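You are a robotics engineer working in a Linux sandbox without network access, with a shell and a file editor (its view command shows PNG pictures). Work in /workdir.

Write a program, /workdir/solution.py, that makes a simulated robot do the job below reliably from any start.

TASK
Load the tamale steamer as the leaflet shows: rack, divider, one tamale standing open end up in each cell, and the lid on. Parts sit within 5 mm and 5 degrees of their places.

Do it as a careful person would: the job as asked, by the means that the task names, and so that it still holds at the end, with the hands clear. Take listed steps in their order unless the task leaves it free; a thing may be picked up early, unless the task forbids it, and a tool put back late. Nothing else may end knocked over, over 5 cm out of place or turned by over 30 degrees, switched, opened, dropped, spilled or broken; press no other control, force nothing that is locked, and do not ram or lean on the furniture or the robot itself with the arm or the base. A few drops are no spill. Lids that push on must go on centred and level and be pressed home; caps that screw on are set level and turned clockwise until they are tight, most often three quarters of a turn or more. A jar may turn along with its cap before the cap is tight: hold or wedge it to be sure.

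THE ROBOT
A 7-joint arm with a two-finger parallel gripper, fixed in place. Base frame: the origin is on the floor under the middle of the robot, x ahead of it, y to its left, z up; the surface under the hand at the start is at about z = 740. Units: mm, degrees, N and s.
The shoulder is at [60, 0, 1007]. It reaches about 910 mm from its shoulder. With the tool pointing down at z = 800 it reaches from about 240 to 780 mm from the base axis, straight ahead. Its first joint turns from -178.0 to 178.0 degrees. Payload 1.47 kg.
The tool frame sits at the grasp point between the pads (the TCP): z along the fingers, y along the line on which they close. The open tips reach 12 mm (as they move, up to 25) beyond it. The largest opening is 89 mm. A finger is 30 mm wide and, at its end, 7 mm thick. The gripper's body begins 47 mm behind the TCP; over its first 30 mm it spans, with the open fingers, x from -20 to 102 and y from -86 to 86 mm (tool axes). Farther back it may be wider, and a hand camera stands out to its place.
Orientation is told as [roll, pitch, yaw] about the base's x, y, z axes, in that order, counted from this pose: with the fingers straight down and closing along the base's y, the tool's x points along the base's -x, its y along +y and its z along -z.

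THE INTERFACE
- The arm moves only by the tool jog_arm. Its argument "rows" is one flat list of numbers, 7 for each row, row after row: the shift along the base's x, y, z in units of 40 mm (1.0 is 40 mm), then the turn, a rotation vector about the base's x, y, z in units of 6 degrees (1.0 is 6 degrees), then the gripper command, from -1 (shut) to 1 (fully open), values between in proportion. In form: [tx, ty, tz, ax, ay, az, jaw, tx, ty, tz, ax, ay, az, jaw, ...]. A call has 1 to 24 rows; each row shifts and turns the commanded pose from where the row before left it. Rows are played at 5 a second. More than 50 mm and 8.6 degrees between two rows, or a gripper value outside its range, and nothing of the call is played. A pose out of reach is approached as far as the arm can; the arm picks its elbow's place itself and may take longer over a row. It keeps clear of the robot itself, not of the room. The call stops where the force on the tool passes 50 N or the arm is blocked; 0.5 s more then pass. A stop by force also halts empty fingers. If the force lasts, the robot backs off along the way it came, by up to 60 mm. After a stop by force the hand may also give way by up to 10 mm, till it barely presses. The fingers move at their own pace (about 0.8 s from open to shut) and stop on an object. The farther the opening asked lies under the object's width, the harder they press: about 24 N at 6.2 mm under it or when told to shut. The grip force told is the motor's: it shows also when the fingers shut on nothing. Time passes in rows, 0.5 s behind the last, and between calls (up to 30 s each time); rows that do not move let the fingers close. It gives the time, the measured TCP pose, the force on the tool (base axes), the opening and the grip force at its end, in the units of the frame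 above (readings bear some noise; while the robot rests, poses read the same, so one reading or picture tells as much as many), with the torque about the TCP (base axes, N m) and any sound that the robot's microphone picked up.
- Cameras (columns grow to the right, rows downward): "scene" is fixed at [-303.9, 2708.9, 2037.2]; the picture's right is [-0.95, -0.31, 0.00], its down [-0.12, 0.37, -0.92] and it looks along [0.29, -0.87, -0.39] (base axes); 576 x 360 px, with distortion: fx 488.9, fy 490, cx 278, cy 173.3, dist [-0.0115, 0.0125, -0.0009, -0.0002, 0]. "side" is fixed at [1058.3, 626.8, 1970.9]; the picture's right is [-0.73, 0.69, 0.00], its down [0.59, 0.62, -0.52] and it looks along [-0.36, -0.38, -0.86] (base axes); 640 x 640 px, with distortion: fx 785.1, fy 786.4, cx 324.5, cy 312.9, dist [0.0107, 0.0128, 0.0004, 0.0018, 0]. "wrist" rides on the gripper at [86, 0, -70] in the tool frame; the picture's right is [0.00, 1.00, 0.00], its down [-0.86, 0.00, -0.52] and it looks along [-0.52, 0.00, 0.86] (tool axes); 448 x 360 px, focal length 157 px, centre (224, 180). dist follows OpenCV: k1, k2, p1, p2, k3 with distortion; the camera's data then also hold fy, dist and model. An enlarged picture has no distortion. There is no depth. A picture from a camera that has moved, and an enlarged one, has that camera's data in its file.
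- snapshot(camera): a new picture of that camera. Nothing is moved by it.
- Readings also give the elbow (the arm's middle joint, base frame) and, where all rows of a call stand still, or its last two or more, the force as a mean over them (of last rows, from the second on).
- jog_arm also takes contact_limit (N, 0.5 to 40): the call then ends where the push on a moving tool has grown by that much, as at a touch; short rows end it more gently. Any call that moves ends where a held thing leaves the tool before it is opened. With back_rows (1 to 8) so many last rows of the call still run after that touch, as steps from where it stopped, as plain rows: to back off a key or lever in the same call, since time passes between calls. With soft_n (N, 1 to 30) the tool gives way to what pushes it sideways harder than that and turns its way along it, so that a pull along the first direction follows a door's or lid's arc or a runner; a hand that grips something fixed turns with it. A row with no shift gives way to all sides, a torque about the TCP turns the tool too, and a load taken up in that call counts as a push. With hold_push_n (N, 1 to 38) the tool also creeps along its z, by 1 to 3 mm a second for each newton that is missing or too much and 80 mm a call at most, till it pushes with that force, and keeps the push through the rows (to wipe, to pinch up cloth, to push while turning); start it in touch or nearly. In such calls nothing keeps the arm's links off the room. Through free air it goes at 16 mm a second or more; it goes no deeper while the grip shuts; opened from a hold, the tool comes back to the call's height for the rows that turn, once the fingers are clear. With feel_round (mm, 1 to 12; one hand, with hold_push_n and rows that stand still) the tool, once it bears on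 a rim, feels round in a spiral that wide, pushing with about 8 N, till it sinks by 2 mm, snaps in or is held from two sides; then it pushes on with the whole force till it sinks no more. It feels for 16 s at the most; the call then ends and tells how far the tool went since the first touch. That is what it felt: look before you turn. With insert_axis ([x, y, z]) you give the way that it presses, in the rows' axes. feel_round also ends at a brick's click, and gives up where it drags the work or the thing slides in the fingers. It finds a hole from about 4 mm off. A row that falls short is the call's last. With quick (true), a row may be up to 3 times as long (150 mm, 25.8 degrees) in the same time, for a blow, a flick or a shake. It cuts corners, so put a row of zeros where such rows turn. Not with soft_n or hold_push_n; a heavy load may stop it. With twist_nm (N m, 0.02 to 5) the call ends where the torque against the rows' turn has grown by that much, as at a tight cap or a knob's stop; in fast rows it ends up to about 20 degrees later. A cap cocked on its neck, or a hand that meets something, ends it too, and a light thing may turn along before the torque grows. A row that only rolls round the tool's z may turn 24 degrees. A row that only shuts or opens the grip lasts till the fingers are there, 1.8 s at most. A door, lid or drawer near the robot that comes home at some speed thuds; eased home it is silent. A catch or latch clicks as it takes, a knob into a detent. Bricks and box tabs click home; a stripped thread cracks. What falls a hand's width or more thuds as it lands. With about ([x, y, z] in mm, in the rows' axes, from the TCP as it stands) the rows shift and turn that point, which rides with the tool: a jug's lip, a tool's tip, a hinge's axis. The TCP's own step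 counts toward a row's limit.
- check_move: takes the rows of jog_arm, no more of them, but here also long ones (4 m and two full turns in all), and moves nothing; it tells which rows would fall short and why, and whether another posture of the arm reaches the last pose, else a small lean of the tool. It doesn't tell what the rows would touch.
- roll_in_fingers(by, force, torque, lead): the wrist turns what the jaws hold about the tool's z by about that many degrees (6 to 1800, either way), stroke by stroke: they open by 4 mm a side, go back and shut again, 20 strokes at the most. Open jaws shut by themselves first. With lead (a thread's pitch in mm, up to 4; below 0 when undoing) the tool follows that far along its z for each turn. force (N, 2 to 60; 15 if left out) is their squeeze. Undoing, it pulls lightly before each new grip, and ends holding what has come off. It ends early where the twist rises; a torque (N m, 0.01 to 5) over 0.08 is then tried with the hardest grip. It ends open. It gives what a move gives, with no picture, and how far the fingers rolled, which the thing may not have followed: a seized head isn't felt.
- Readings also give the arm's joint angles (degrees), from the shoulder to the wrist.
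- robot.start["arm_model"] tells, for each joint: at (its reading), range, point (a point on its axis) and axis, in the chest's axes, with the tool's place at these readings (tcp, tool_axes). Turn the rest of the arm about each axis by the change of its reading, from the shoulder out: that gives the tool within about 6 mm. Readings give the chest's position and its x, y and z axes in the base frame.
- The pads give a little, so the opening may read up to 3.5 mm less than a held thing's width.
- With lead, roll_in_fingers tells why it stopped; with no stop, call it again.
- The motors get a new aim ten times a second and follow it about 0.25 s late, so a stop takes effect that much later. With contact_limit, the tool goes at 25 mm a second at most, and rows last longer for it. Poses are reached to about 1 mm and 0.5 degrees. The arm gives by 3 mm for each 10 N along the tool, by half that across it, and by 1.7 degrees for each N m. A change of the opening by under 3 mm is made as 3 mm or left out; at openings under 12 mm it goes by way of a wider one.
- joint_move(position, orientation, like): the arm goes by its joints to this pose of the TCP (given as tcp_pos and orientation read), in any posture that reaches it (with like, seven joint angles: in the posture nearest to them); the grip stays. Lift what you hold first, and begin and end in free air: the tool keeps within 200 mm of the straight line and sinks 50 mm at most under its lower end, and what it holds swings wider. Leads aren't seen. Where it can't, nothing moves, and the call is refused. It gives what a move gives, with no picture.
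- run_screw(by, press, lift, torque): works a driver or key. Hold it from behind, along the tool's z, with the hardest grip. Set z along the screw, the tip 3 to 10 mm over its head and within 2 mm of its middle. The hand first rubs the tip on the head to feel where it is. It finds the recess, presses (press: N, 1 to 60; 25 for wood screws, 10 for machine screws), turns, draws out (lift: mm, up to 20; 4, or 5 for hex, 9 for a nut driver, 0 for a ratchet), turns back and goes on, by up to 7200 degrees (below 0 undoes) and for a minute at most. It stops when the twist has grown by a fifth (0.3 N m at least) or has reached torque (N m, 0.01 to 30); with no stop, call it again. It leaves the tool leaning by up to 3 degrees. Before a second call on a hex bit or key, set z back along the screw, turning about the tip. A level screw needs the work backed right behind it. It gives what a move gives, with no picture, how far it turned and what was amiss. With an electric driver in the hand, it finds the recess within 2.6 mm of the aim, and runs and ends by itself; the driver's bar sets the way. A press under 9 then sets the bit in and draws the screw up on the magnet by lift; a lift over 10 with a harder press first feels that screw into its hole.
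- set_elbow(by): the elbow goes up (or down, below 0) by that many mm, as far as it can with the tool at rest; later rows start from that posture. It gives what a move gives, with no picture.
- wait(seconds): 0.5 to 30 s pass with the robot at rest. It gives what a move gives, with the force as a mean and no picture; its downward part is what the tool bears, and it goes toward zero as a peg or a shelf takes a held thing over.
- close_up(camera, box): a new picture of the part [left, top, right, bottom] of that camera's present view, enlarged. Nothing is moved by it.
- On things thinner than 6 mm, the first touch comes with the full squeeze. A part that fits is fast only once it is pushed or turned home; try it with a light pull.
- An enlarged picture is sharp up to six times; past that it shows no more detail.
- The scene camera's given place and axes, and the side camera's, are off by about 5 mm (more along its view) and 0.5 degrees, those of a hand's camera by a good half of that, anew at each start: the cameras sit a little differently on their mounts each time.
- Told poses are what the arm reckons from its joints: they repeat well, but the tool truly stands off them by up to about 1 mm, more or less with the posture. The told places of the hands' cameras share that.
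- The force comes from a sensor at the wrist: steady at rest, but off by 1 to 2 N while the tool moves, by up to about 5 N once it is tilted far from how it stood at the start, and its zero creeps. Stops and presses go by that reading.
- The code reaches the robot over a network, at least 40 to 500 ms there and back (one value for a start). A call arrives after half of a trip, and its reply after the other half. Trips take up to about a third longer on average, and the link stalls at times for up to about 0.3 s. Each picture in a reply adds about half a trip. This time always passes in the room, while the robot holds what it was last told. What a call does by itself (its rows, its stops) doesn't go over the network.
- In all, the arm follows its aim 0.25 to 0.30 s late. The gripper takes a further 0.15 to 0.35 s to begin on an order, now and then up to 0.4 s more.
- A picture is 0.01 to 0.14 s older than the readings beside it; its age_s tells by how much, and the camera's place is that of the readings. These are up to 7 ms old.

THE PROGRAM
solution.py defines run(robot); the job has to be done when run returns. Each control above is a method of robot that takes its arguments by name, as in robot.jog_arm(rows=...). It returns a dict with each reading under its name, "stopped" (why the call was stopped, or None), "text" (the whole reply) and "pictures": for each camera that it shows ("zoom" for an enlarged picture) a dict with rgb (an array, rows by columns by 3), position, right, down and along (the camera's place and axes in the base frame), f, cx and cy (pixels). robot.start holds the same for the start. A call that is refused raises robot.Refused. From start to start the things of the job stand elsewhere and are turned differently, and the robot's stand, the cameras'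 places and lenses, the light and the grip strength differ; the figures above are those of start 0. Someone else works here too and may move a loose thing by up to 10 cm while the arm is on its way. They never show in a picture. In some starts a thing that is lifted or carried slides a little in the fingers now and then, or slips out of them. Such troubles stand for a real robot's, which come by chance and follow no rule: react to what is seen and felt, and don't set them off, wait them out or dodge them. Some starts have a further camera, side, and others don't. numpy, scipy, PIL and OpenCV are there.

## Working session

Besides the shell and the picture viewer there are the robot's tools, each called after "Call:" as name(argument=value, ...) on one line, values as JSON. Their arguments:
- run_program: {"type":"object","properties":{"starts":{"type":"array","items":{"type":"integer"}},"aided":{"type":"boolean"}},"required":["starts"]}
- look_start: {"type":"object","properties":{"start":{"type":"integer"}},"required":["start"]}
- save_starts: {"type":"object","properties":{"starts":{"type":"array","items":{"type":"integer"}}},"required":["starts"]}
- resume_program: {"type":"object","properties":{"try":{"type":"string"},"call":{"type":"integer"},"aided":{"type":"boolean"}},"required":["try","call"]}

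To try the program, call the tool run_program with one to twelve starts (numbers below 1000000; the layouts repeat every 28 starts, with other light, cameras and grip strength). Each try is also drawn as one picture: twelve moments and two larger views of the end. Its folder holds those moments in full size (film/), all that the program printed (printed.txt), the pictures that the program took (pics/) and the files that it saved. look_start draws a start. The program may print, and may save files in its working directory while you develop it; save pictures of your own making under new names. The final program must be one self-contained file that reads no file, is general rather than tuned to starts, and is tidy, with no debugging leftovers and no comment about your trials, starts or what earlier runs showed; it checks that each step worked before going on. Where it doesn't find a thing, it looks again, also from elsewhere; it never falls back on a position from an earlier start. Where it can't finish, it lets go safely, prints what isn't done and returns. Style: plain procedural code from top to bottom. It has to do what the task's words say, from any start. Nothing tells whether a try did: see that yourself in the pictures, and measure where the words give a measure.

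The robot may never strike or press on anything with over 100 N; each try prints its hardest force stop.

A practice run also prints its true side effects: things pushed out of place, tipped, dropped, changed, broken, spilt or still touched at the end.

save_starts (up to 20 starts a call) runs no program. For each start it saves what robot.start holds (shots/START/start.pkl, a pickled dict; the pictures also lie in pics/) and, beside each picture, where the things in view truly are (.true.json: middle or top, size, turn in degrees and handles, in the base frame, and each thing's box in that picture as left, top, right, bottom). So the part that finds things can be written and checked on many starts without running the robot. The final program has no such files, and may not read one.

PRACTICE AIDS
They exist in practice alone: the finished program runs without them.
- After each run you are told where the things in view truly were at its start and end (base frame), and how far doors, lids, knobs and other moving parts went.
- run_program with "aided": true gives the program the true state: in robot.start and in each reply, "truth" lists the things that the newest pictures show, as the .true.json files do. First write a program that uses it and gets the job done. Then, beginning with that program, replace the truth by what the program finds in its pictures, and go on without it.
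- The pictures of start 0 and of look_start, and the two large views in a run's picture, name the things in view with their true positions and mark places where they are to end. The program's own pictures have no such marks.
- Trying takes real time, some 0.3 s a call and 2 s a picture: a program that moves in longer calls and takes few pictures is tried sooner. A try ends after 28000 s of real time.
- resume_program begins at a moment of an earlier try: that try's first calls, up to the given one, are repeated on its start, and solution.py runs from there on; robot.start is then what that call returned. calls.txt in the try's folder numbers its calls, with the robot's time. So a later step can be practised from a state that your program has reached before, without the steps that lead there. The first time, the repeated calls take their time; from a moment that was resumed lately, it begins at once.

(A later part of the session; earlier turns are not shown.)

```bash
cd /workdir && ls && wc -l src/*.py && cat src/10_head.py src/20_arm.py
```

```text
__pycache__
dev.py
fit_tamale.py
kin.py
lib0.py
m2.py
m3.py
m4.py
meas.py
mk.sh
pics
runs
shots
solution.py
src
src_old
start0
tr.sh
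viz
  142 src/10_head.py
  223 src/20_arm.py
  118 src/30_shapes.py
  174 src/40_vision.py
  377 src/50_finding.py
  340 src/60_job.py
  165 src/dev_aided.py
   11 src/dev_drop.py
   58 src/dev_tail.py
 1608 total
"""Loads the tamale steamer: rack, divider, seven upright tamales, lid.

Only the wrist camera is used. Things are found by fitting their outlines to the edges in its
pictures. A tamale is first stood up on the board, then taken from above and lowered into its cell.
Poses are 4 x 4 matrices in the base frame; lengths are in mm and angles in degrees.
"""
import cv2
import numpy as np
from numpy.linalg import inv
from scipy.optimize import least_squares
from scipy.spatial import ConvexHull
from scipy.spatial.transform import Rotation

# Sizes of the things; heights count from each thing's own foot.
TABLE_Z = 740.0
POT_RADIUS, POT_BORE, POT_HEIGHT, POT_FLOOR = 96.6, 92.6, 158.0, 4.0
HANDLE_REACH, HANDLE_HEIGHT, HANDLE_RADIUS = 124.0, 139.5, 4.5
RACK_RADIUS, RACK_DECK, RACK_HEIGHT, POST_RADIUS = 90.2, 26.0, 148.0, 7.0
DECK_THICKNESS, RACK_HOLE_RADIUS, RACK_HOLE_RINGS = 3.0, 2.9, ((21.6, 8), (39.6, 14), (57.6, 20), (75.6, 26))
VANE_RADIUS, VANE_HEIGHT, VANE_HALF = 88.7, 65.5, 1.0
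TUBE_RADIUS, TUBE_BORE, TUBE_HEIGHT = 12.2, 8.0, 112.3
LID_RADIUS, LID_LIP, LID_EDGE, LID_HEIGHT = 99.0, 8.0, 9.6, 53.0
KNOB_RADIUS, KNOB_EDGE = 16.8, 49.5
TAMALE_WIDTH, TAMALE_THICKNESS, TAMALE_LENGTH = 47.0, 33.0, 114.0
BOARD_HALF_X, BOARD_HALF_Y, BOARD_HEIGHT = 155.0, 160.0, 12.0
LEAFLET_HALF_WIDTH, LEAFLET_DEPTH, LEAFLET_HEIGHT = 212.0, 148.0, 265.0

# A tamale's husk and tie as ovals (z, half width, half thickness, y), and its frayed rim.
HUSK_SECTIONS = ((-55.3, 19.8, 12.3, -2.8), (-48.2, 22.6, 16.2, -1.3), (-30.0, 23.9, 17.2, -1.0),
                 (0.0, 24.0, 17.0, -0.7), (25.0, 23.1, 14.6, -0.5), (50.0, 20.0, 13.0, 0.0))
TIE, TIE_HALF = (-12.9, 25.4, 18.1, -0.6), 2.0
RIM_HALF_WIDTHS = (19.6, 18.4, 17.2, 19.7, 19.2, 19.7, 20.1, 18.7, 17.8, 18.5, 17.5, 20.4, 20.5, 20.8, 20.9, 19.7, 19.2, 21.2,
                   21.1, 22.0, 21.7, 19.4, 19.7, 17.4, 19.8, 19.9, 19.8, 20.0, 18.8, 17.2, 18.2, 18.3, 19.3, 20.6, 19.9)
RIM_HEIGHTS = (58.9, 55.2, 52.1, 56.0, 58.7, 57.4, 54.3, 52.4, 53.3, 55.8, 58.3, 58.5, 55.6, 52.7, 52.2, 56.7, 58.7, 52.0,
               53.0, 58.7, 56.4, 52.1, 52.6, 56.3, 58.1, 58.3, 55.5, 53.4, 52.2, 54.4, 57.6, 58.8, 56.3, 52.4, 54.6)

CELLS = 7
CELL_ANGLE = 360.0 / CELLS
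CELL_RADIUS = 64.0

# Where the steel parts are held: the height of the pads on the post, tube or knob, and its width.
HOLDS = {"rack": (131, 2 * POST_RADIUS), "divider": (93, 2 * TUBE_RADIUS), "lid": (44, 2 * KNOB_RADIUS)}
# For a part that lies on its side: the height of the pads, and the hand's leans from its axis.
SIDE_HOLDS = {"rack": (88, (80, 90, 70, 60, 50)), "divider": (85, (60, 70, 50))}

APPROACH = 80.0
FULL_OPENING = 88.8
SHOULDER = np.array([60.0, 0.0, 0.0])


class Mishap(Exception):
    """A step went wrong; a fresh look may mend it."""


# ---------------------------------------------------------------- poses

def shift(x, y, z):
    pose = np.eye(4)
    pose[:3, 3] = x, y, z
    return pose


def turn(axis, degrees):
    pose = np.eye(4)
    pose[:3, :3] = Rotation.from_euler(axis, degrees, degrees=True).as_matrix()
    return pose


def upright(x, y, z, yaw):
    return shift(x, y, z) @ turn("z", yaw)


def hand_down(yaw=0.0, lean=0.0):
    """Fingers down, the camera's side towards yaw; a positive lean raises the camera."""
    return turn("z", yaw) @ turn("y", -lean) @ np.diag([1.0, -1.0, -1.0, 1.0])


def lying(x, y, z, yaw, pitch=0.0, roll=0.0):
    """A tamale on its side with its open end towards yaw."""
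    return upright(x, y, z, yaw) @ turn("y", 90 - pitch) @ turn("z", roll - 90)


def turned(pose, angles, axis="z"):
    return [pose @ turn(axis, angle) for angle in angles]


def raised(pose, height):
    return shift(0, 0, height) @ pose


def apply(pose, points):
    """Points (n x 3) carried by one pose or by a stack of poses."""
    return points @ np.swapaxes(pose[..., :3, :3], -1, -2) + pose[..., None, :3, 3]


def heading(vector):
    return np.degrees(np.arctan2(vector[1], vector[0]))


def tilt(pose):
    return np.degrees(np.arccos(np.clip(pose[2, 2], -1, 1)))


def wrap(angle, period=360.0):
    return (angle + period / 2) % period - period / 2


def bearing(pose):
    """The direction of a pose from the shoulder."""
    return heading(pose[:3, 3] - SHOULDER)


def apart(pose, other):
    """Level distance between two poses."""
    return np.linalg.norm(pose[:2, 3] - other[:2, 3])


def mismatch(pose, other):
    """Distance and angle between two poses."""
    return (np.linalg.norm(pose[:3, 3] - other[:3, 3]),
            np.degrees(Rotation.from_matrix(pose[:3, :3] @ other[:3, :3].T).magnitude()))


def nudge(pose, step):
    """The pose shifted and turned along and about its own axes."""
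    change = shift(*step[:3])
    change[:3, :3] = Rotation.from_rotvec(step[3:], degrees=True).as_matrix()
    return pose @ change


def circle(radius, z, count):
    angles = np.arange(count) * 2 * np.pi / count
    return np.column_stack([radius * np.cos(angles), radius * np.sin(angles), np.full(count, float(z))])


def grid(reach, step, axes=((1, 0, 0), (0, 1, 0))):
    """Offsets that fill a disc in the plane of two axes."""
    steps = np.arange(-(reach // step), reach // step + 1) * step
    pairs = np.stack(np.meshgrid(steps, steps), -1).reshape(-1, 2)
    return pairs[np.hypot(*pairs.T) <= reach] @ np.array(axes, float)


# ---------------------------------------------------------------- the arm's kinematics

def read_arm_model(start):
    model = start["arm_model"]
    chest = np.eye(4)
    chest[:3, :3] = np.transpose(start["chest axes"])
    chest[:3, 3] = start["chest position"]
    axes = np.array(model["axis"]) @ chest[:3, :3].T
    tool = np.eye(4)
    tool[:3, :3] = Rotation.from_matrix(np.transpose(model["tool_axes"])).as_matrix()
    tool[:3, 3] = model["tcp"]
    return {"at": np.array(model["at"]), "range": np.array(model["range"]), "tool": chest @ tool,
            "points": apply(chest, np.array(model["point"])),
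            "axes": axes / np.linalg.norm(axes, axis=1, keepdims=True)}


def forward(arm, joints):
    """Tool poses, and a point and the direction of each joint's axis, for n x 7 joint angles."""
    chain = np.tile(np.eye(4), (len(joints), 1, 1))
    points, axes = [], []
    for point, axis, angle in zip(arm["points"], arm["axes"], np.radians(joints - arm["at"]).T):
        points.append(chain[:, :3, :3] @ point + chain[:, :3, 3])
        axes.append(chain[:, :3, :3] @ axis)
        link = np.tile(np.eye(4), (len(joints), 1, 1))
        link[:, :3, :3] = Rotation.from_rotvec(angle[:, None] * axis).as_matrix()
        link[:, :3, 3] = point - link[:, :3, :3] @ point
        chain = chain @ link
    return chain @ arm["tool"], np.stack(points, 1), np.stack(axes, 1)


def inverse(arm, poses):
    """Joint angles for a stack of tool poses, and which of the poses are in easy reach.

    The elbow stays up and the wrist is bent so that its bulk lies above the tool's axis.
    """
    poses = np.array(poses)
    wrist = poses[:, :3, 3] - 250 * poses[:, :3, 2] - arm["points"][0]
    joints = np.tile([0.0, 25.0, 0.0, 90.0, 0.0, 70.0, 0.0], (len(poses), 1))
    joints[:, 0] = heading(wrist.T)
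    for joint, column in ((4, 2), (6, 0)):
        tools, _, axes = forward(arm, joints)
        axis, have, want = axes[:, joint], tools[:, :3, column], poses[:, :3, column]
        along = (have * axis).sum(1) * (want * axis).sum(1)
        joints[:, joint] = np.degrees(np.arctan2((np.cross(have, want) * axis).sum(1), (have * want).sum(1) - along))
    free = [0, 1, 3, 4, 5, 6]
    for _ in range(25):
        tools, points, axes = forward(arm, joints)
        twist = Rotation.from_matrix(poses[:, :3, :3] @ np.swapaxes(tools[:, :3, :3], 1, 2)).as_rotvec()
        error = np.hstack([(poses[:, :3, 3] - tools[:, :3, 3]) / 300, twist])
        columns = np.concatenate([np.cross(axes, tools[:, None, :3, 3] - points) / 300, axes], 2)[:, free]
        step = np.linalg.solve(columns @ np.swapaxes(columns, 1, 2) + 1e-3 * np.eye(6), columns @ error[..., None])
        step = np.degrees(step[..., 0])
        joints[:, free] += step / np.maximum(1, np.abs(step).max(1, keepdims=True) / 25)
        joints = np.clip(wrap(joints), [-120, -45, 0, 36, -180, 15, -180], [120, 105, 0, 155, 180, 130, 180])
    inside = ((joints > arm["range"][:, 0] + 6) & (joints < arm["range"][:, 1] - 6)).all(1)
    return joints, inside & (np.linalg.norm(error, axis=1) < 2e-3)


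# ---------------------------------------------------------------- clearance

def tip_reach(opening):
    """How far the fingertips stand out beyond the TCP."""
    return np.interp(opening, [0, 35, 47, 62, 75, FULL_OPENING], [25, 25, 23.5, 21, 17, 12])


def hand_spheres(opening):
    """Spheres (x, y, z, radius; tool frame) that cover the fingers, the gripper's body and the camera."""
    tip, half = tip_reach(opening), opening / 2
    apex = np.interp(opening, [0, 35, 62, FULL_OPENING], [50, 62, 72, 80])
    spheres = [(0, 0, -150, 40), (0, 0, -190, 42), (0, 0, -235, 44), (-42, 0, -104, 27), (90, 0, -78, 21),
               (55, 0, -105, 10)]
    for side in (-1, 1):
        spheres += [(x, side * (half + 3.5), tip - back, 3.5) for x in (-12, 0, 12) for back in (3.5, 15, 28)]
        spheres += [(0, side * (half + 6), tip - back, 8) for back in (18, 30)]
        spheres += [(x, side * (half + 10), tip - 47, 8) for x in (-7, 7)]
        spheres += [(0, side * (apex + half + 10) / 2, tip - 63, 10), (0, side * apex, tip - 80, 10),
                    (0, side * 28, -70, 27), (0, side * 22, -110, 33), (0, side * 45, -160, 12)]
    return np.array(spheres + [(0, 0, -70, 25)], float)


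def load_spheres(kind):
    """Spheres that cover a carried thing, in its own frame."""
    if kind == "tamale":
        return np.array([(x, 0, z, 16.5) for x in (-7, 7) for z in (-40, -20, 0, 20, 40)])
    radius, top = {"rack": (RACK_RADIUS, RACK_DECK), "divider": (VANE_RADIUS, VANE_HEIGHT),
                   "lid": (LID_RADIUS, LID_EDGE)}[kind]
    rings = [circle(r, z, 24) for r in (radius - 5, radius / 2) for z in (5, top - 5)]
    rings.append(circle(5, BLOCKS[kind][-1][5] - 5, 3))
    return np.column_stack([np.vstack(rings), np.full(99, 5.0)])


def underside(kind, pose):
    """The height of a thing's lowest point."""
    spheres = load_spheres(kind)
    return (apply(pose, spheres[:, :3])[:, 2] - spheres[:, 3]).min()


# Blocks that cover each thing, in its own frame: x, half length, half width, rounding, bottom, top, wall.
BLOCKS = {
    "pot": [(0, 0, 0, POT_RADIUS, 0, POT_HEIGHT, POT_RADIUS - POT_BORE),
            (-112, 8, 27, 9, 130, 146, np.inf), (112, 8, 27, 9, 130, 146, np.inf)],
    "rack": [(0, 0, 0, RACK_RADIUS, 0, RACK_DECK, np.inf), (0, 0, 0, POST_RADIUS, 0, RACK_HEIGHT, np.inf)],
    "divider": [(0, 0, 0, VANE_RADIUS, 0, VANE_HEIGHT, np.inf), (0, 0, 0, TUBE_RADIUS, 0, TUBE_HEIGHT, np.inf)],
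    "lid": [(0, 0, 0, LID_RADIUS, 0, 18, np.inf), (0, 0, 0, 55, 0, 27, np.inf),
            (0, 0, 0, KNOB_RADIUS, 0, LID_HEIGHT, np.inf)],
    "tamale": [(0, 7, 0, 16.5, -57, 20, np.inf), (0, 8, 0, 14.5, 20, 58, np.inf)],
    "board": [(0, BOARD_HALF_X, BOARD_HALF_Y, 0, 0, BOARD_HEIGHT, np.inf)],
    "leaflet": [(LEAFLET_DEPTH * k / 8 + 30, 30, LEAFLET_HALF_WIDTH, 0, 0, LEAFLET_HEIGHT * (k + 1) / 8, np.inf)
                for k in range(8)]}


def kind_of(name):
    return name.split()[0]


def gap_to_things(world, centres, radii, ignore=()):
    """For each set of spheres (centres: n x m x 3), the least gap to the table and the things on it."""
    gap = centres[..., 2] - (0 if "table" in ignore else TABLE_Z)
    for name, pose in world["things"].items():
        if name in ignore:
            continue
        x, y, z = np.moveaxis(apply(inv(pose), centres), -1, 0)
        for middle, length, width, rounding, bottom, top, wall in BLOCKS[kind_of(name)]:
            along, across = np.abs(x - middle) - length, np.abs(y) - width
            side = np.hypot(np.maximum(along, 0), np.maximum(across, 0)) + np.minimum(np.maximum(along, across), 0)
            side, end = np.maximum(side - rounding, rounding - side - wall), np.maximum(z - top, bottom - z)
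            outside = np.hypot(np.maximum(side, 0), np.maximum(end, 0))
            gap = np.minimum(gap, outside + np.minimum(np.maximum(side, end), 0))
    return (gap - radii).min(-1)


def clearance(world, joints, opening, load=None, ignore=()):
    """The least gap of the arm, the hand and its load (kind, pose in the tool frame) in each posture."""
    tools, points, axes = forward(world["arm"], joints)
    spheres = hand_spheres(opening)
    if load:
        carried = load_spheres(load[0])
        spheres = np.vstack([spheres, np.column_stack([apply(load[1], carried[:, :3]), carried[:, 3]])])
    elbow, wrist = points[:, 3], points[:, 4]
    links = [wrist, wrist + 55 * axes[:, 5], wrist - 55 * axes[:, 5], wrist - 90 * axes[:, 4],
             wrist - 180 * axes[:, 4], (elbow + wrist) / 2, elbow]
    centres = np.concatenate([apply(tools, spheres[:, :3]), np.stack(links, 1)], 1)
    return gap_to_things(world, centres, np.r_[spheres[:, 3], 50, 46, 46, 60, 55, 55, 70], ignore)


def room(world, poses, opening, ignore=()):
    """The clearance at each of the tool poses; -inf where one is out of reach."""
    gaps = np.full(len(poses), -np.inf)
    if len(poses):
        joints, reached = inverse(world["arm"], poses)
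        if reached.any():
            gaps[reached] = clearance(world, joints[reached], opening, ignore=ignore)
    return gaps


# ---------------------------------------------------------------- moving

def note(world, reply, aim=None):
    """Keeps the robot's newest readings and the pose that it is told to hold. Tells whether it was stopped."""
    world["tool"] = shift(*reply["tcp_pos"]) @ turn("xyz", reply["orientation"]) @ np.diag([-1.0, 1.0, -1.0, 1.0])
    world["joints"] = np.array(reply["joint angles"])
    world["opening"], world["grip force"] = reply["grip_width"], reply["finger_force"]
    stopped = reply.get("stopped") or ""
    world["aim"] = world["tool"] if aim is None or stopped else aim
    if world["held"]:
        kind = kind_of(world["held"])
        shut = world["opening"] < world["width"] - 7 or "left the tool" in stopped
        if world["grip force"] < 1 if kind == "tamale" else shut:
            world["held"] = None
            raise Mishap(f"the {kind} slipped out of the fingers")
    return bool(stopped)


def jog(world, goal, step=30.0, **options):
    """Moves the tool straight to a pose, step mm a row. Tells whether it was stopped on the way."""
    way = goal[:3, 3] - world["aim"][:3, 3]
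    twist = Rotation.from_matrix(goal[:3, :3] @ world["aim"][:3, :3].T).as_rotvec(degrees=True)
    count = int(max(1, np.ceil(np.linalg.norm(way) / step), np.ceil(np.linalg.norm(twist) / 5)))
    row = [*(way / count / 40).tolist(), *(twist / count / 6).tolist(), world["jaw"]]
    for done in range(0, count, 24):
        if note(world, world["robot"].jog_arm(rows=row * min(24, count - done), **options), goal):
            return True
    return False


def set_opening(world, opening):
    world["jaw"] = float(np.clip(2 * opening / FULL_OPENING - 1, -1, 1))
    note(world, world["robot"].jog_arm(rows=[0, 0, 0, 0, 0, 0, world["jaw"]] * 3), world["aim"])


def clear_route(world, end):
    """Postures that lead to the end posture, rising on the way as far as is needed to clear everything."""
    start, load = world["joints"], world["held"] and (kind_of(world["held"]), world["grip"])
    enough = min(20, clearance(world, np.array([start, end]), world["opening"], load).min() - 2)
    lifts = [(a, b) for a in range(0, 41, 5) for b in range(0, 41, 5)]
    for lift in sorted(lifts, key=lambda lift: sum(lift) + max(lift)):
        vias = [joints + by * np.array([0, -1, 0, 0, 0, np.cos(np.radians(joints[4])), 0])
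                for joints, by in zip((start, end), lift) if by]
        route = [start, *vias, end]
        path = np.vstack([np.linspace(a, b, 4 + int(np.abs(b - a).max() / 2)) for a, b in zip(route, route[1:])])
        if clearance(world, path, world["opening"], load).min() >= enough:
            return np.array(route[1:])
    raise Mishap("there is no clear way for the arm")


def travel(world, goal):
    """Takes the tool to a pose through free air: straight if it is near, else by the joints."""
    distance, angle = mismatch(goal, world["aim"])
    if distance < 25 and angle < 12:
        stopped = distance + angle > 0.3 and jog(world, goal, 8)
    else:
        (end,), (reached,) = inverse(world["arm"], [goal])
        if not reached:
            raise Mishap("a place is out of the arm's reach")
        route, stopped = clear_route(world, end), False
        for joints, pose in zip(route, [*forward(world["arm"], route)[0][:-1], goal]):
            angles = Rotation.from_matrix(pose[:3, :3] @ np.diag([-1.0, 1.0, -1.0])).as_euler("xyz", degrees=True)
            stopped = stopped or note(world, world["robot"].joint_move(
                position=pose[:3, 3].tolist(), orientation=angles.tolist(), like=joints.tolist()), pose)
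    if stopped:
        raise Mishap("the arm was stopped on its way")
```

```bash
cd /workdir && cat src/30_shapes.py src/40_vision.py
```

```text
# ---------------------------------------------------------------- outlines
# An outline is a stack of short pieces (n x 2 x 3) in the thing's own frame, as seen from an eye.

def loop(points):
    return np.stack([points, np.roll(points, -1, 0)], 1)


def line(start, end, count):
    points = np.linspace(start, end, count + 1)
    return np.stack([points[:-1], points[1:]], 1)


def rod(start, end, radius, eye, count):
    """The two edges of a round bar."""
    axis = np.subtract(end, start) / np.linalg.norm(np.subtract(end, start))
    across = np.cross(axis, eye - start)
    distance = np.linalg.norm(across)
    if distance < 2 * radius:
        return np.zeros((0, 2, 3))
    near = radius / distance
    return np.vstack([line(start, end, count)
                      + near * (near * np.cross(across, axis) + side * np.sqrt(1 - near ** 2) * across)
                      for side in (-1, 1)])


def pot_outline(eye):
    parts = [loop(circle(radius, POT_HEIGHT, 72)) for radius in (POT_RADIUS, POT_BORE)]
    for side in (-1, 1):
        bar = [(side * HANDLE_REACH, y, HANDLE_HEIGHT) for y in (-20, 20)]
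        parts.append(rod(*bar, HANDLE_RADIUS, eye, 6))
        for y in (-1, 1):
            arm = [(side * x, y * half, HANDLE_HEIGHT) for x, half in ((102, 32.5), (118, 28.6))]
            parts.append(rod(*arm, HANDLE_RADIUS, eye, 4))
    return np.vstack(parts)


def rack_holes():
    return np.vstack([circle(radius, RACK_DECK, count) for radius, count in RACK_HOLE_RINGS])


def crossing(pieces, eye, axis, level):
    """Where the sight line of each piece passes through a plane; NaN if it doesn't."""
    middles = pieces.mean(1)
    share = (level - middles[:, axis]) / (eye[axis] - middles[:, axis] + 1e-9)
    return middles + np.where((share > 0) & (share < 1), share, np.nan)[:, None] * (eye - middles)


def deck_outline(eye):
    """The rack without its holes, which looks the same however it is turned about its post."""
    post = rod((0, 0, 45), (0, 0, RACK_HEIGHT - 12), POST_RADIUS, eye, 10)
    hidden = np.hypot(*crossing(post, eye, 2, RACK_DECK)[:, :2].T) < RACK_RADIUS
    return np.vstack([loop(circle(RACK_RADIUS, RACK_DECK - DECK_THICKNESS * (eye[2] < RACK_DECK), 60)), post[~hidden]])


def rack_outline(eye):
    if abs(eye[2] - RACK_DECK) < 0.3 * np.linalg.norm(eye):
        return deck_outline(eye)
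    spokes = circle(RACK_HOLE_RADIUS, -DECK_THICKNESS * (eye[2] < RACK_DECK), 3)
    hole = np.stack([spokes + np.cross([0, 0, side * 0.1], spokes) for side in (-1, 1)], 1)
    return np.vstack([deck_outline(eye), (rack_holes()[:, None, None] + hole).reshape(-1, 2, 3)])


def divider_outline(eye):
    end, vanes = TUBE_HEIGHT * (eye[2] > 0), turned(np.eye(4), np.arange(CELLS) * CELL_ANGLE)
    parts = [loop(circle(radius, end, 16)) for radius in (TUBE_RADIUS, TUBE_BORE)]
    parts.append(rod((0, 0, VANE_HEIGHT + 5), (0, 0, TUBE_HEIGHT - 5), TUBE_RADIUS, eye, 4))
    for y in (-VANE_HALF, VANE_HALF):
        edges = [line((22, y, z), (VANE_RADIUS - 4, y, z), 7) for z in (0, VANE_HEIGHT)]
        edges.append(line((VANE_RADIUS, y, 5), (VANE_RADIUS, y, VANE_HEIGHT - 5), 4))
        parts += [apply(vane, np.vstack(edges)) for vane in vanes]
    pieces = np.vstack(parts)
    for vane in vanes:
        x, _, z = crossing(pieces @ vane[:3, :3], eye @ vane[:3, :3], 1, 0).T
        pieces = pieces[~((x > 0) & (x < VANE_RADIUS) & (z > 0) & (z < VANE_HEIGHT))]
    return pieces


def lid_outline(eye):
    return np.vstack([loop(circle(LID_RADIUS, LID_EDGE, 60)), loop(circle(KNOB_RADIUS, KNOB_EDGE, 30))])


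def board_outline(eye):
    corners = np.array([(1, 1, 1), (-1, 1, 1), (-1, -1, 1), (1, -1, 1)]) * (BOARD_HALF_X, BOARD_HALF_Y, BOARD_HEIGHT - 2)
    return np.vstack([line(start, end, 20) for start, end in loop(corners)])


def leaflet_outline(eye):
    foot = np.array([(0, -LEAFLET_HALF_WIDTH, 0), (0, LEAFLET_HALF_WIDTH, 0)])
    return np.vstack([line(*foot, 30), *(line(end, end + (LEAFLET_DEPTH, 0, LEAFLET_HEIGHT), 15) for end in foot)])


def oval(z, half_width, half_thickness, y=0.0):
    return circle(1, z, 36) * (half_width, half_thickness, 1) + (0, y, 0)


def tamale_outline(eye):
    """The husk's silhouette, the tie round it and the frayed rim. z runs to the open end and x along the width."""
    husk = np.vstack([oval(*section) for section in HUSK_SECTIONS])
    view = Rotation.align_vectors([[0, 0, 1]], [-eye])[0].apply(husk - eye)
    hull = loop(husk[ConvexHull(view[:, :2] / view[:, 2:]).vertices])
    hull = hull[hull[:, :, 2].min(1) < husk[-1, 2]]
    parts = [line(start, end, 1 + int(np.linalg.norm(end - start) / 4)) for start, end in hull]
    ties = [loop(oval(TIE[0] + z, *TIE[1:])) for z in (-TIE_HALF, TIE_HALF)]
    rim = apply(turn("z", 90), circle(1, 0, len(RIM_HEIGHTS))) * np.outer(RIM_HALF_WIDTHS, (1, 0.672, 0))
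    rim[:, 2] = RIM_HEIGHTS
    rims = [loop(rim * (width, thickness, 1)) for width, thickness in ((1.03, 1.045), (0.97, 0.955))]
    for pieces in ties + rims:
        sight = (eye - pieces[:, 0]) / np.linalg.norm(eye)
        outward = pieces[:, 0, :2] * (1, 2)
        facing = (outward * sight[:, :2]).sum(1) > 0.1 * np.linalg.norm(outward, axis=1)
        parts.append(pieces[facing | (pieces[:, 0, 2] > 0) & (sight[:, 2] > 0.15)])
    return np.vstack(parts)


OUTLINES = {"pot": pot_outline, "deck": deck_outline, "rack": rack_outline, "divider": divider_outline,
            "lid": lid_outline, "board": board_outline, "leaflet": leaflet_outline, "tamale": tamale_outline}


# ---------------------------------------------------------------- pictures

def camera_of(picture):
    camera = shift(*picture["position"])
    axes = np.transpose([picture[axis] for axis in ("right", "down", "along")])
    camera[:3, :3] = Rotation.from_matrix(axes).as_matrix()
    return {"camera": camera, "f": picture["f"], "centre": picture["cx"] + 1j * picture["cy"]}


def project(view, points):
    """Pixels, as complex numbers, of points in the base frame."""
    local = (points - view["camera"][:3, 3]) @ view["camera"][:3, :3]
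    return view["centre"] + view["f"] * (local[..., 0] + 1j * local[..., 1]) / np.maximum(local[..., 2], 1)


def point_at(view, pixel, z):
    """The point at height z that a pixel looks at."""
    slope = (pixel - view["centre"]) / view["f"]
    ray, eye = view["camera"][:3, :3] @ (slope.real, slope.imag, 1), view["camera"][:3, 3]
    return eye + ray * (z - eye[2]) / min(ray[2], -1e-3)


def sample(image, pixels):
    """The image's values at the pixels; zero outside it."""
    flat = pixels.reshape(-1, pixels.shape[-1])
    maps = flat.real.astype(np.float32), flat.imag.astype(np.float32)
    return cv2.remap(image, *maps, cv2.INTER_LINEAR).reshape(pixels.shape + image.shape[2:])


def cover(view, points, margin=2):
    """An image that is 1 within the hull of the points, widened by margin pixels, and 0 elsewhere."""
    pixels = project(view, points.reshape(-1, 3))
    corners = np.column_stack([pixels.real, pixels.imag]).round().clip(-2e4, 2e4).astype(np.int32)
    image = cv2.fillConvexPoly(np.zeros_like(view["free"]), cv2.convexHull(corners), 1)
    return cv2.dilate(image, np.ones((2 * margin + 1, 2 * margin + 1)))


def masked(view, keep):
    return {**view, "free": view["free"] * keep, "layers": {}}


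def read_view(world, picture):
    """Prepares a wrist picture: its camera, its edges, its yellowness and the part that the hand leaves free."""
    view = camera_of(picture)
    view["camera"] = nudge(view["camera"], world["mount"])
    rgb = picture["rgb"].astype(np.float32)
    shades = view["shades"] = cv2.GaussianBlur(np.log(rgb + 25), (0, 0), 1.0)
    slopes = (cv2.Scharr(shades, -1, 1, 0) + 1j * cv2.Scharr(shades, -1, 0, 1)) / 32
    power, doubled = (np.abs(slopes) ** 2).mean(2), (slopes ** 2).mean(2)
    view["floor"] = 6 * np.percentile(power, 25) + 5e-5
    view["slopes"] = np.dstack([power, doubled.real, doubled.imag]).astype(np.float32)
    view["edges"] = (view["slopes"][..., 1:] / (power + view["floor"])[..., None]).astype(np.float32)
    red, green, blue = np.moveaxis(cv2.GaussianBlur(np.log(rgb + 10), (0, 0), 1.2), 2, 0)
    view["yellow"] = green - blue - 0.6 * np.abs(red - green)
    view["free"] = np.pad(np.ones(np.subtract(power.shape, 10), np.float32), 5)
    tip, half = tip_reach(world["opening"]), world["opening"] / 2
    for side in (-1, 1):
        for levels in (((tip, half, half + 8), (tip - 12, half, half + 14), (tip - 40, half, half + 17)),
                       ((tip - 40, half, half + 20), (-60, 15, 85))):
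            corners = np.array([(x, side * y, z) for x in (-16, 16) for z, *ys in levels for y in ys])
            view = masked(view, 1 - cover(view, apply(world["tool"], corners)))
    return view


def new_edges(view):
    """An image of the edges that the first picture from the same place did not have."""
    before, kernel = view["first shades"], np.ones((5, 5), np.uint8)
    shades = view["shades"] - np.median(view["shades"] - before, (0, 1))
    change = np.maximum(shades - cv2.dilate(before, kernel), cv2.erode(before, kernel) - shades).max(2)
    changed = cv2.morphologyEx((change > 0.12).astype(np.float32), cv2.MORPH_OPEN, kernel[:3, :3])
    return np.linalg.norm(view["edges"], axis=2) ** 2 * cv2.dilate(changed, kernel)


def close_up(world, box):
    reply = world["robot"].close_up(camera="wrist", box=[int(round(edge)) for edge in box])
    return read_view(world, reply["pictures"]["zoom"])


def photograph(world, kind, pose, margin=14):
    """An enlarged wrist picture of a thing."""
    lens = {**world["lens"], "camera": world["tool"] @ world["lens"]["camera"]}
    pixels, size = project(lens, outline(lens, kind, pose)).ravel(), world["lens"]["size"]
    pixels = np.column_stack([pixels.real, pixels.imag]).clip(0, size)
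    low, high = pixels.min(0) - margin, pixels.max(0) + margin
    extent = size * np.clip(((high - low) / size).max(), 1 / 5, 1)
    corner = np.clip((low + high - extent) / 2, 0, size - extent)
    return close_up(world, [*corner, *(corner + extent)])


# ---------------------------------------------------------------- fitting outlines to pictures

def outline(view, kind, pose):
    """A thing's outline in the base frame, as the view's camera sees it."""
    return apply(pose, OUTLINES[kind]((inv(pose) @ view["camera"][:, 3])[:3]))


def pieces_in_view(view, pieces):
    """The middle pixel and the unit normal of each piece."""
    ends = project(view, pieces)
    way = ends[..., 1] - ends[..., 0]
    return ends.mean(-1), 1j * way / (np.abs(way) + 1e-6)


def agreement(view, pieces, offsets, blur):
    """For each offset of the pieces, the sum of the edge evidence along them and how many of them show."""
    if blur not in view["layers"]:
        edges = cv2.GaussianBlur(view["edges"], (0, 0), blur) if blur else view["edges"]
        view["layers"][blur] = np.dstack([edges * view["free"][..., None], view["free"]])
    axes, eye = view["camera"][:3, :3], view["camera"][:3, 3]
    middles, ways = [(part @ axes).T.astype(np.float32) for part in (pieces.mean(1) - eye, pieces[:, 1] - pieces[:, 0])]
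    sums = []
    for first in range(0, len(offsets), 300):
        x, y, z = middles[:, None] + (offsets[first:first + 300] @ axes).T.astype(np.float32)[..., None]
        x, y = x / np.maximum(z, 1), y / np.maximum(z, 1)
        values = cv2.remap(view["layers"][blur], x * float(view["f"]) + float(view["centre"].real),
                           y * float(view["f"]) + float(view["centre"].imag), cv2.INTER_LINEAR)
        u, v = ways[0] - x * ways[2], ways[1] - y * ways[2]
        evidence = (values[..., 0] * (v * v - u * u) - 2 * values[..., 1] * u * v) / (u * u + v * v + 1e-9)
        sums.append([evidence.sum(1), values[..., 2].sum(1)])
    return np.hstack(sums)


def match(views, kind, pose, offsets=np.zeros((1, 3)), blur=0.0, most=400, from_above=False):
    """How well a thing's outline fits the views, from 0 to 1, at each offset from a pose."""
    sums, count = 0, 0
    for view in views:
        pieces = outline({"camera": raised(pose, 1e4)} if from_above else view, kind, pose)
        pieces = pieces[np.linspace(0, len(pieces) - 1, min(most, len(pieces))).astype(int)]
        sums, count = sums + agreement(view, pieces, offsets, blur), max(count, len(pieces))
    return sums[0] / (sums[1] + 0.25 * count)


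def edge_offsets(view, middles, normals, reach):
    """How many pixels along its normal each piece has its likeliest edge, and that edge's weight."""
    steps = np.linspace(-reach - 0.5, reach + 0.5, int(4 * reach) + 3)
    pixels = middles[:, None] + steps * normals[:, None]
    power, real, imag = np.moveaxis(sample(view["slopes"], pixels), -1, 0)
    aligned = real * (normals ** 2).real[:, None] + imag * (normals ** 2).imag[:, None]
    strength = np.sqrt(np.maximum(power + aligned, 0))
    before, middle, after = strength[:, :-2], strength[:, 1:-1], strength[:, 2:]
    weight = np.maximum(aligned / (power + 2 * view["floor"]), 0) ** 2 * (sample(view["free"], pixels) > 0.99)
    weight = weight[:, 1:-1] * (middle > before) * (middle >= after) * np.exp(-(steps[1:-1] / reach) ** 2)
    peaks = steps[1:-1] + (steps[1] - steps[0]) * (after - before) / (2 * np.maximum(2 * middle - before - after, 1e-9))
    best = np.arange(len(weight)), weight.argmax(1)
    return peaks[best] * (weight[best] > 0), weight[best]


def refine(views, kind, pose, play, reaches=(6, 4, 3, 3, 2, 2, 1.5, 1.5)):
    """Draws a thing's outline onto the nearest edges. play tells how far each of nudge's six steps may be off."""
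    gone = np.zeros(6)
    for reach in reaches:
        curvature, pull = 10 * np.eye(6), -10 * gone
        for view in views:
            pieces = outline(view, kind, pose)
            middles, normals = pieces_in_view(view, pieces)
            offsets, weights = edge_offsets(view, middles, normals, reach)
            changes = np.array([nudge(pose, step) @ inv(pose) for step in np.diag([0, *play])[:, 1:] / 100])
            moved = project(view, apply(changes, pieces.mean(1)))
            rates = (100 * (moved[1:] - moved[0]) / (normals + 1e-9)).real
            curvature, pull = curvature + rates * weights @ rates.T, pull + rates @ (weights * offsets)
        step = np.linalg.solve(curvature, pull)
        gone, pose = gone + step, nudge(pose, step * play)
    return pose


def best_fit(views, kind, guesses, offsets, play, keep=3, blur=2.0):
    """Tries each guess at each offset and refines the best few. Returns the best pose and how well it fits."""
    scores = np.array([match(views, kind, guess, offsets, blur, 130) for guess in guesses])
    fits = [refine(views, kind, shift(*offsets[scores[k].argmax()]) @ guesses[k], play)
            for k in np.argsort(-scores.max(1))[:keep]]
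    qualities = [match(views, kind, fit)[0] for fit in fits]
    return fits[np.argmax(qualities)], max(qualities)
```

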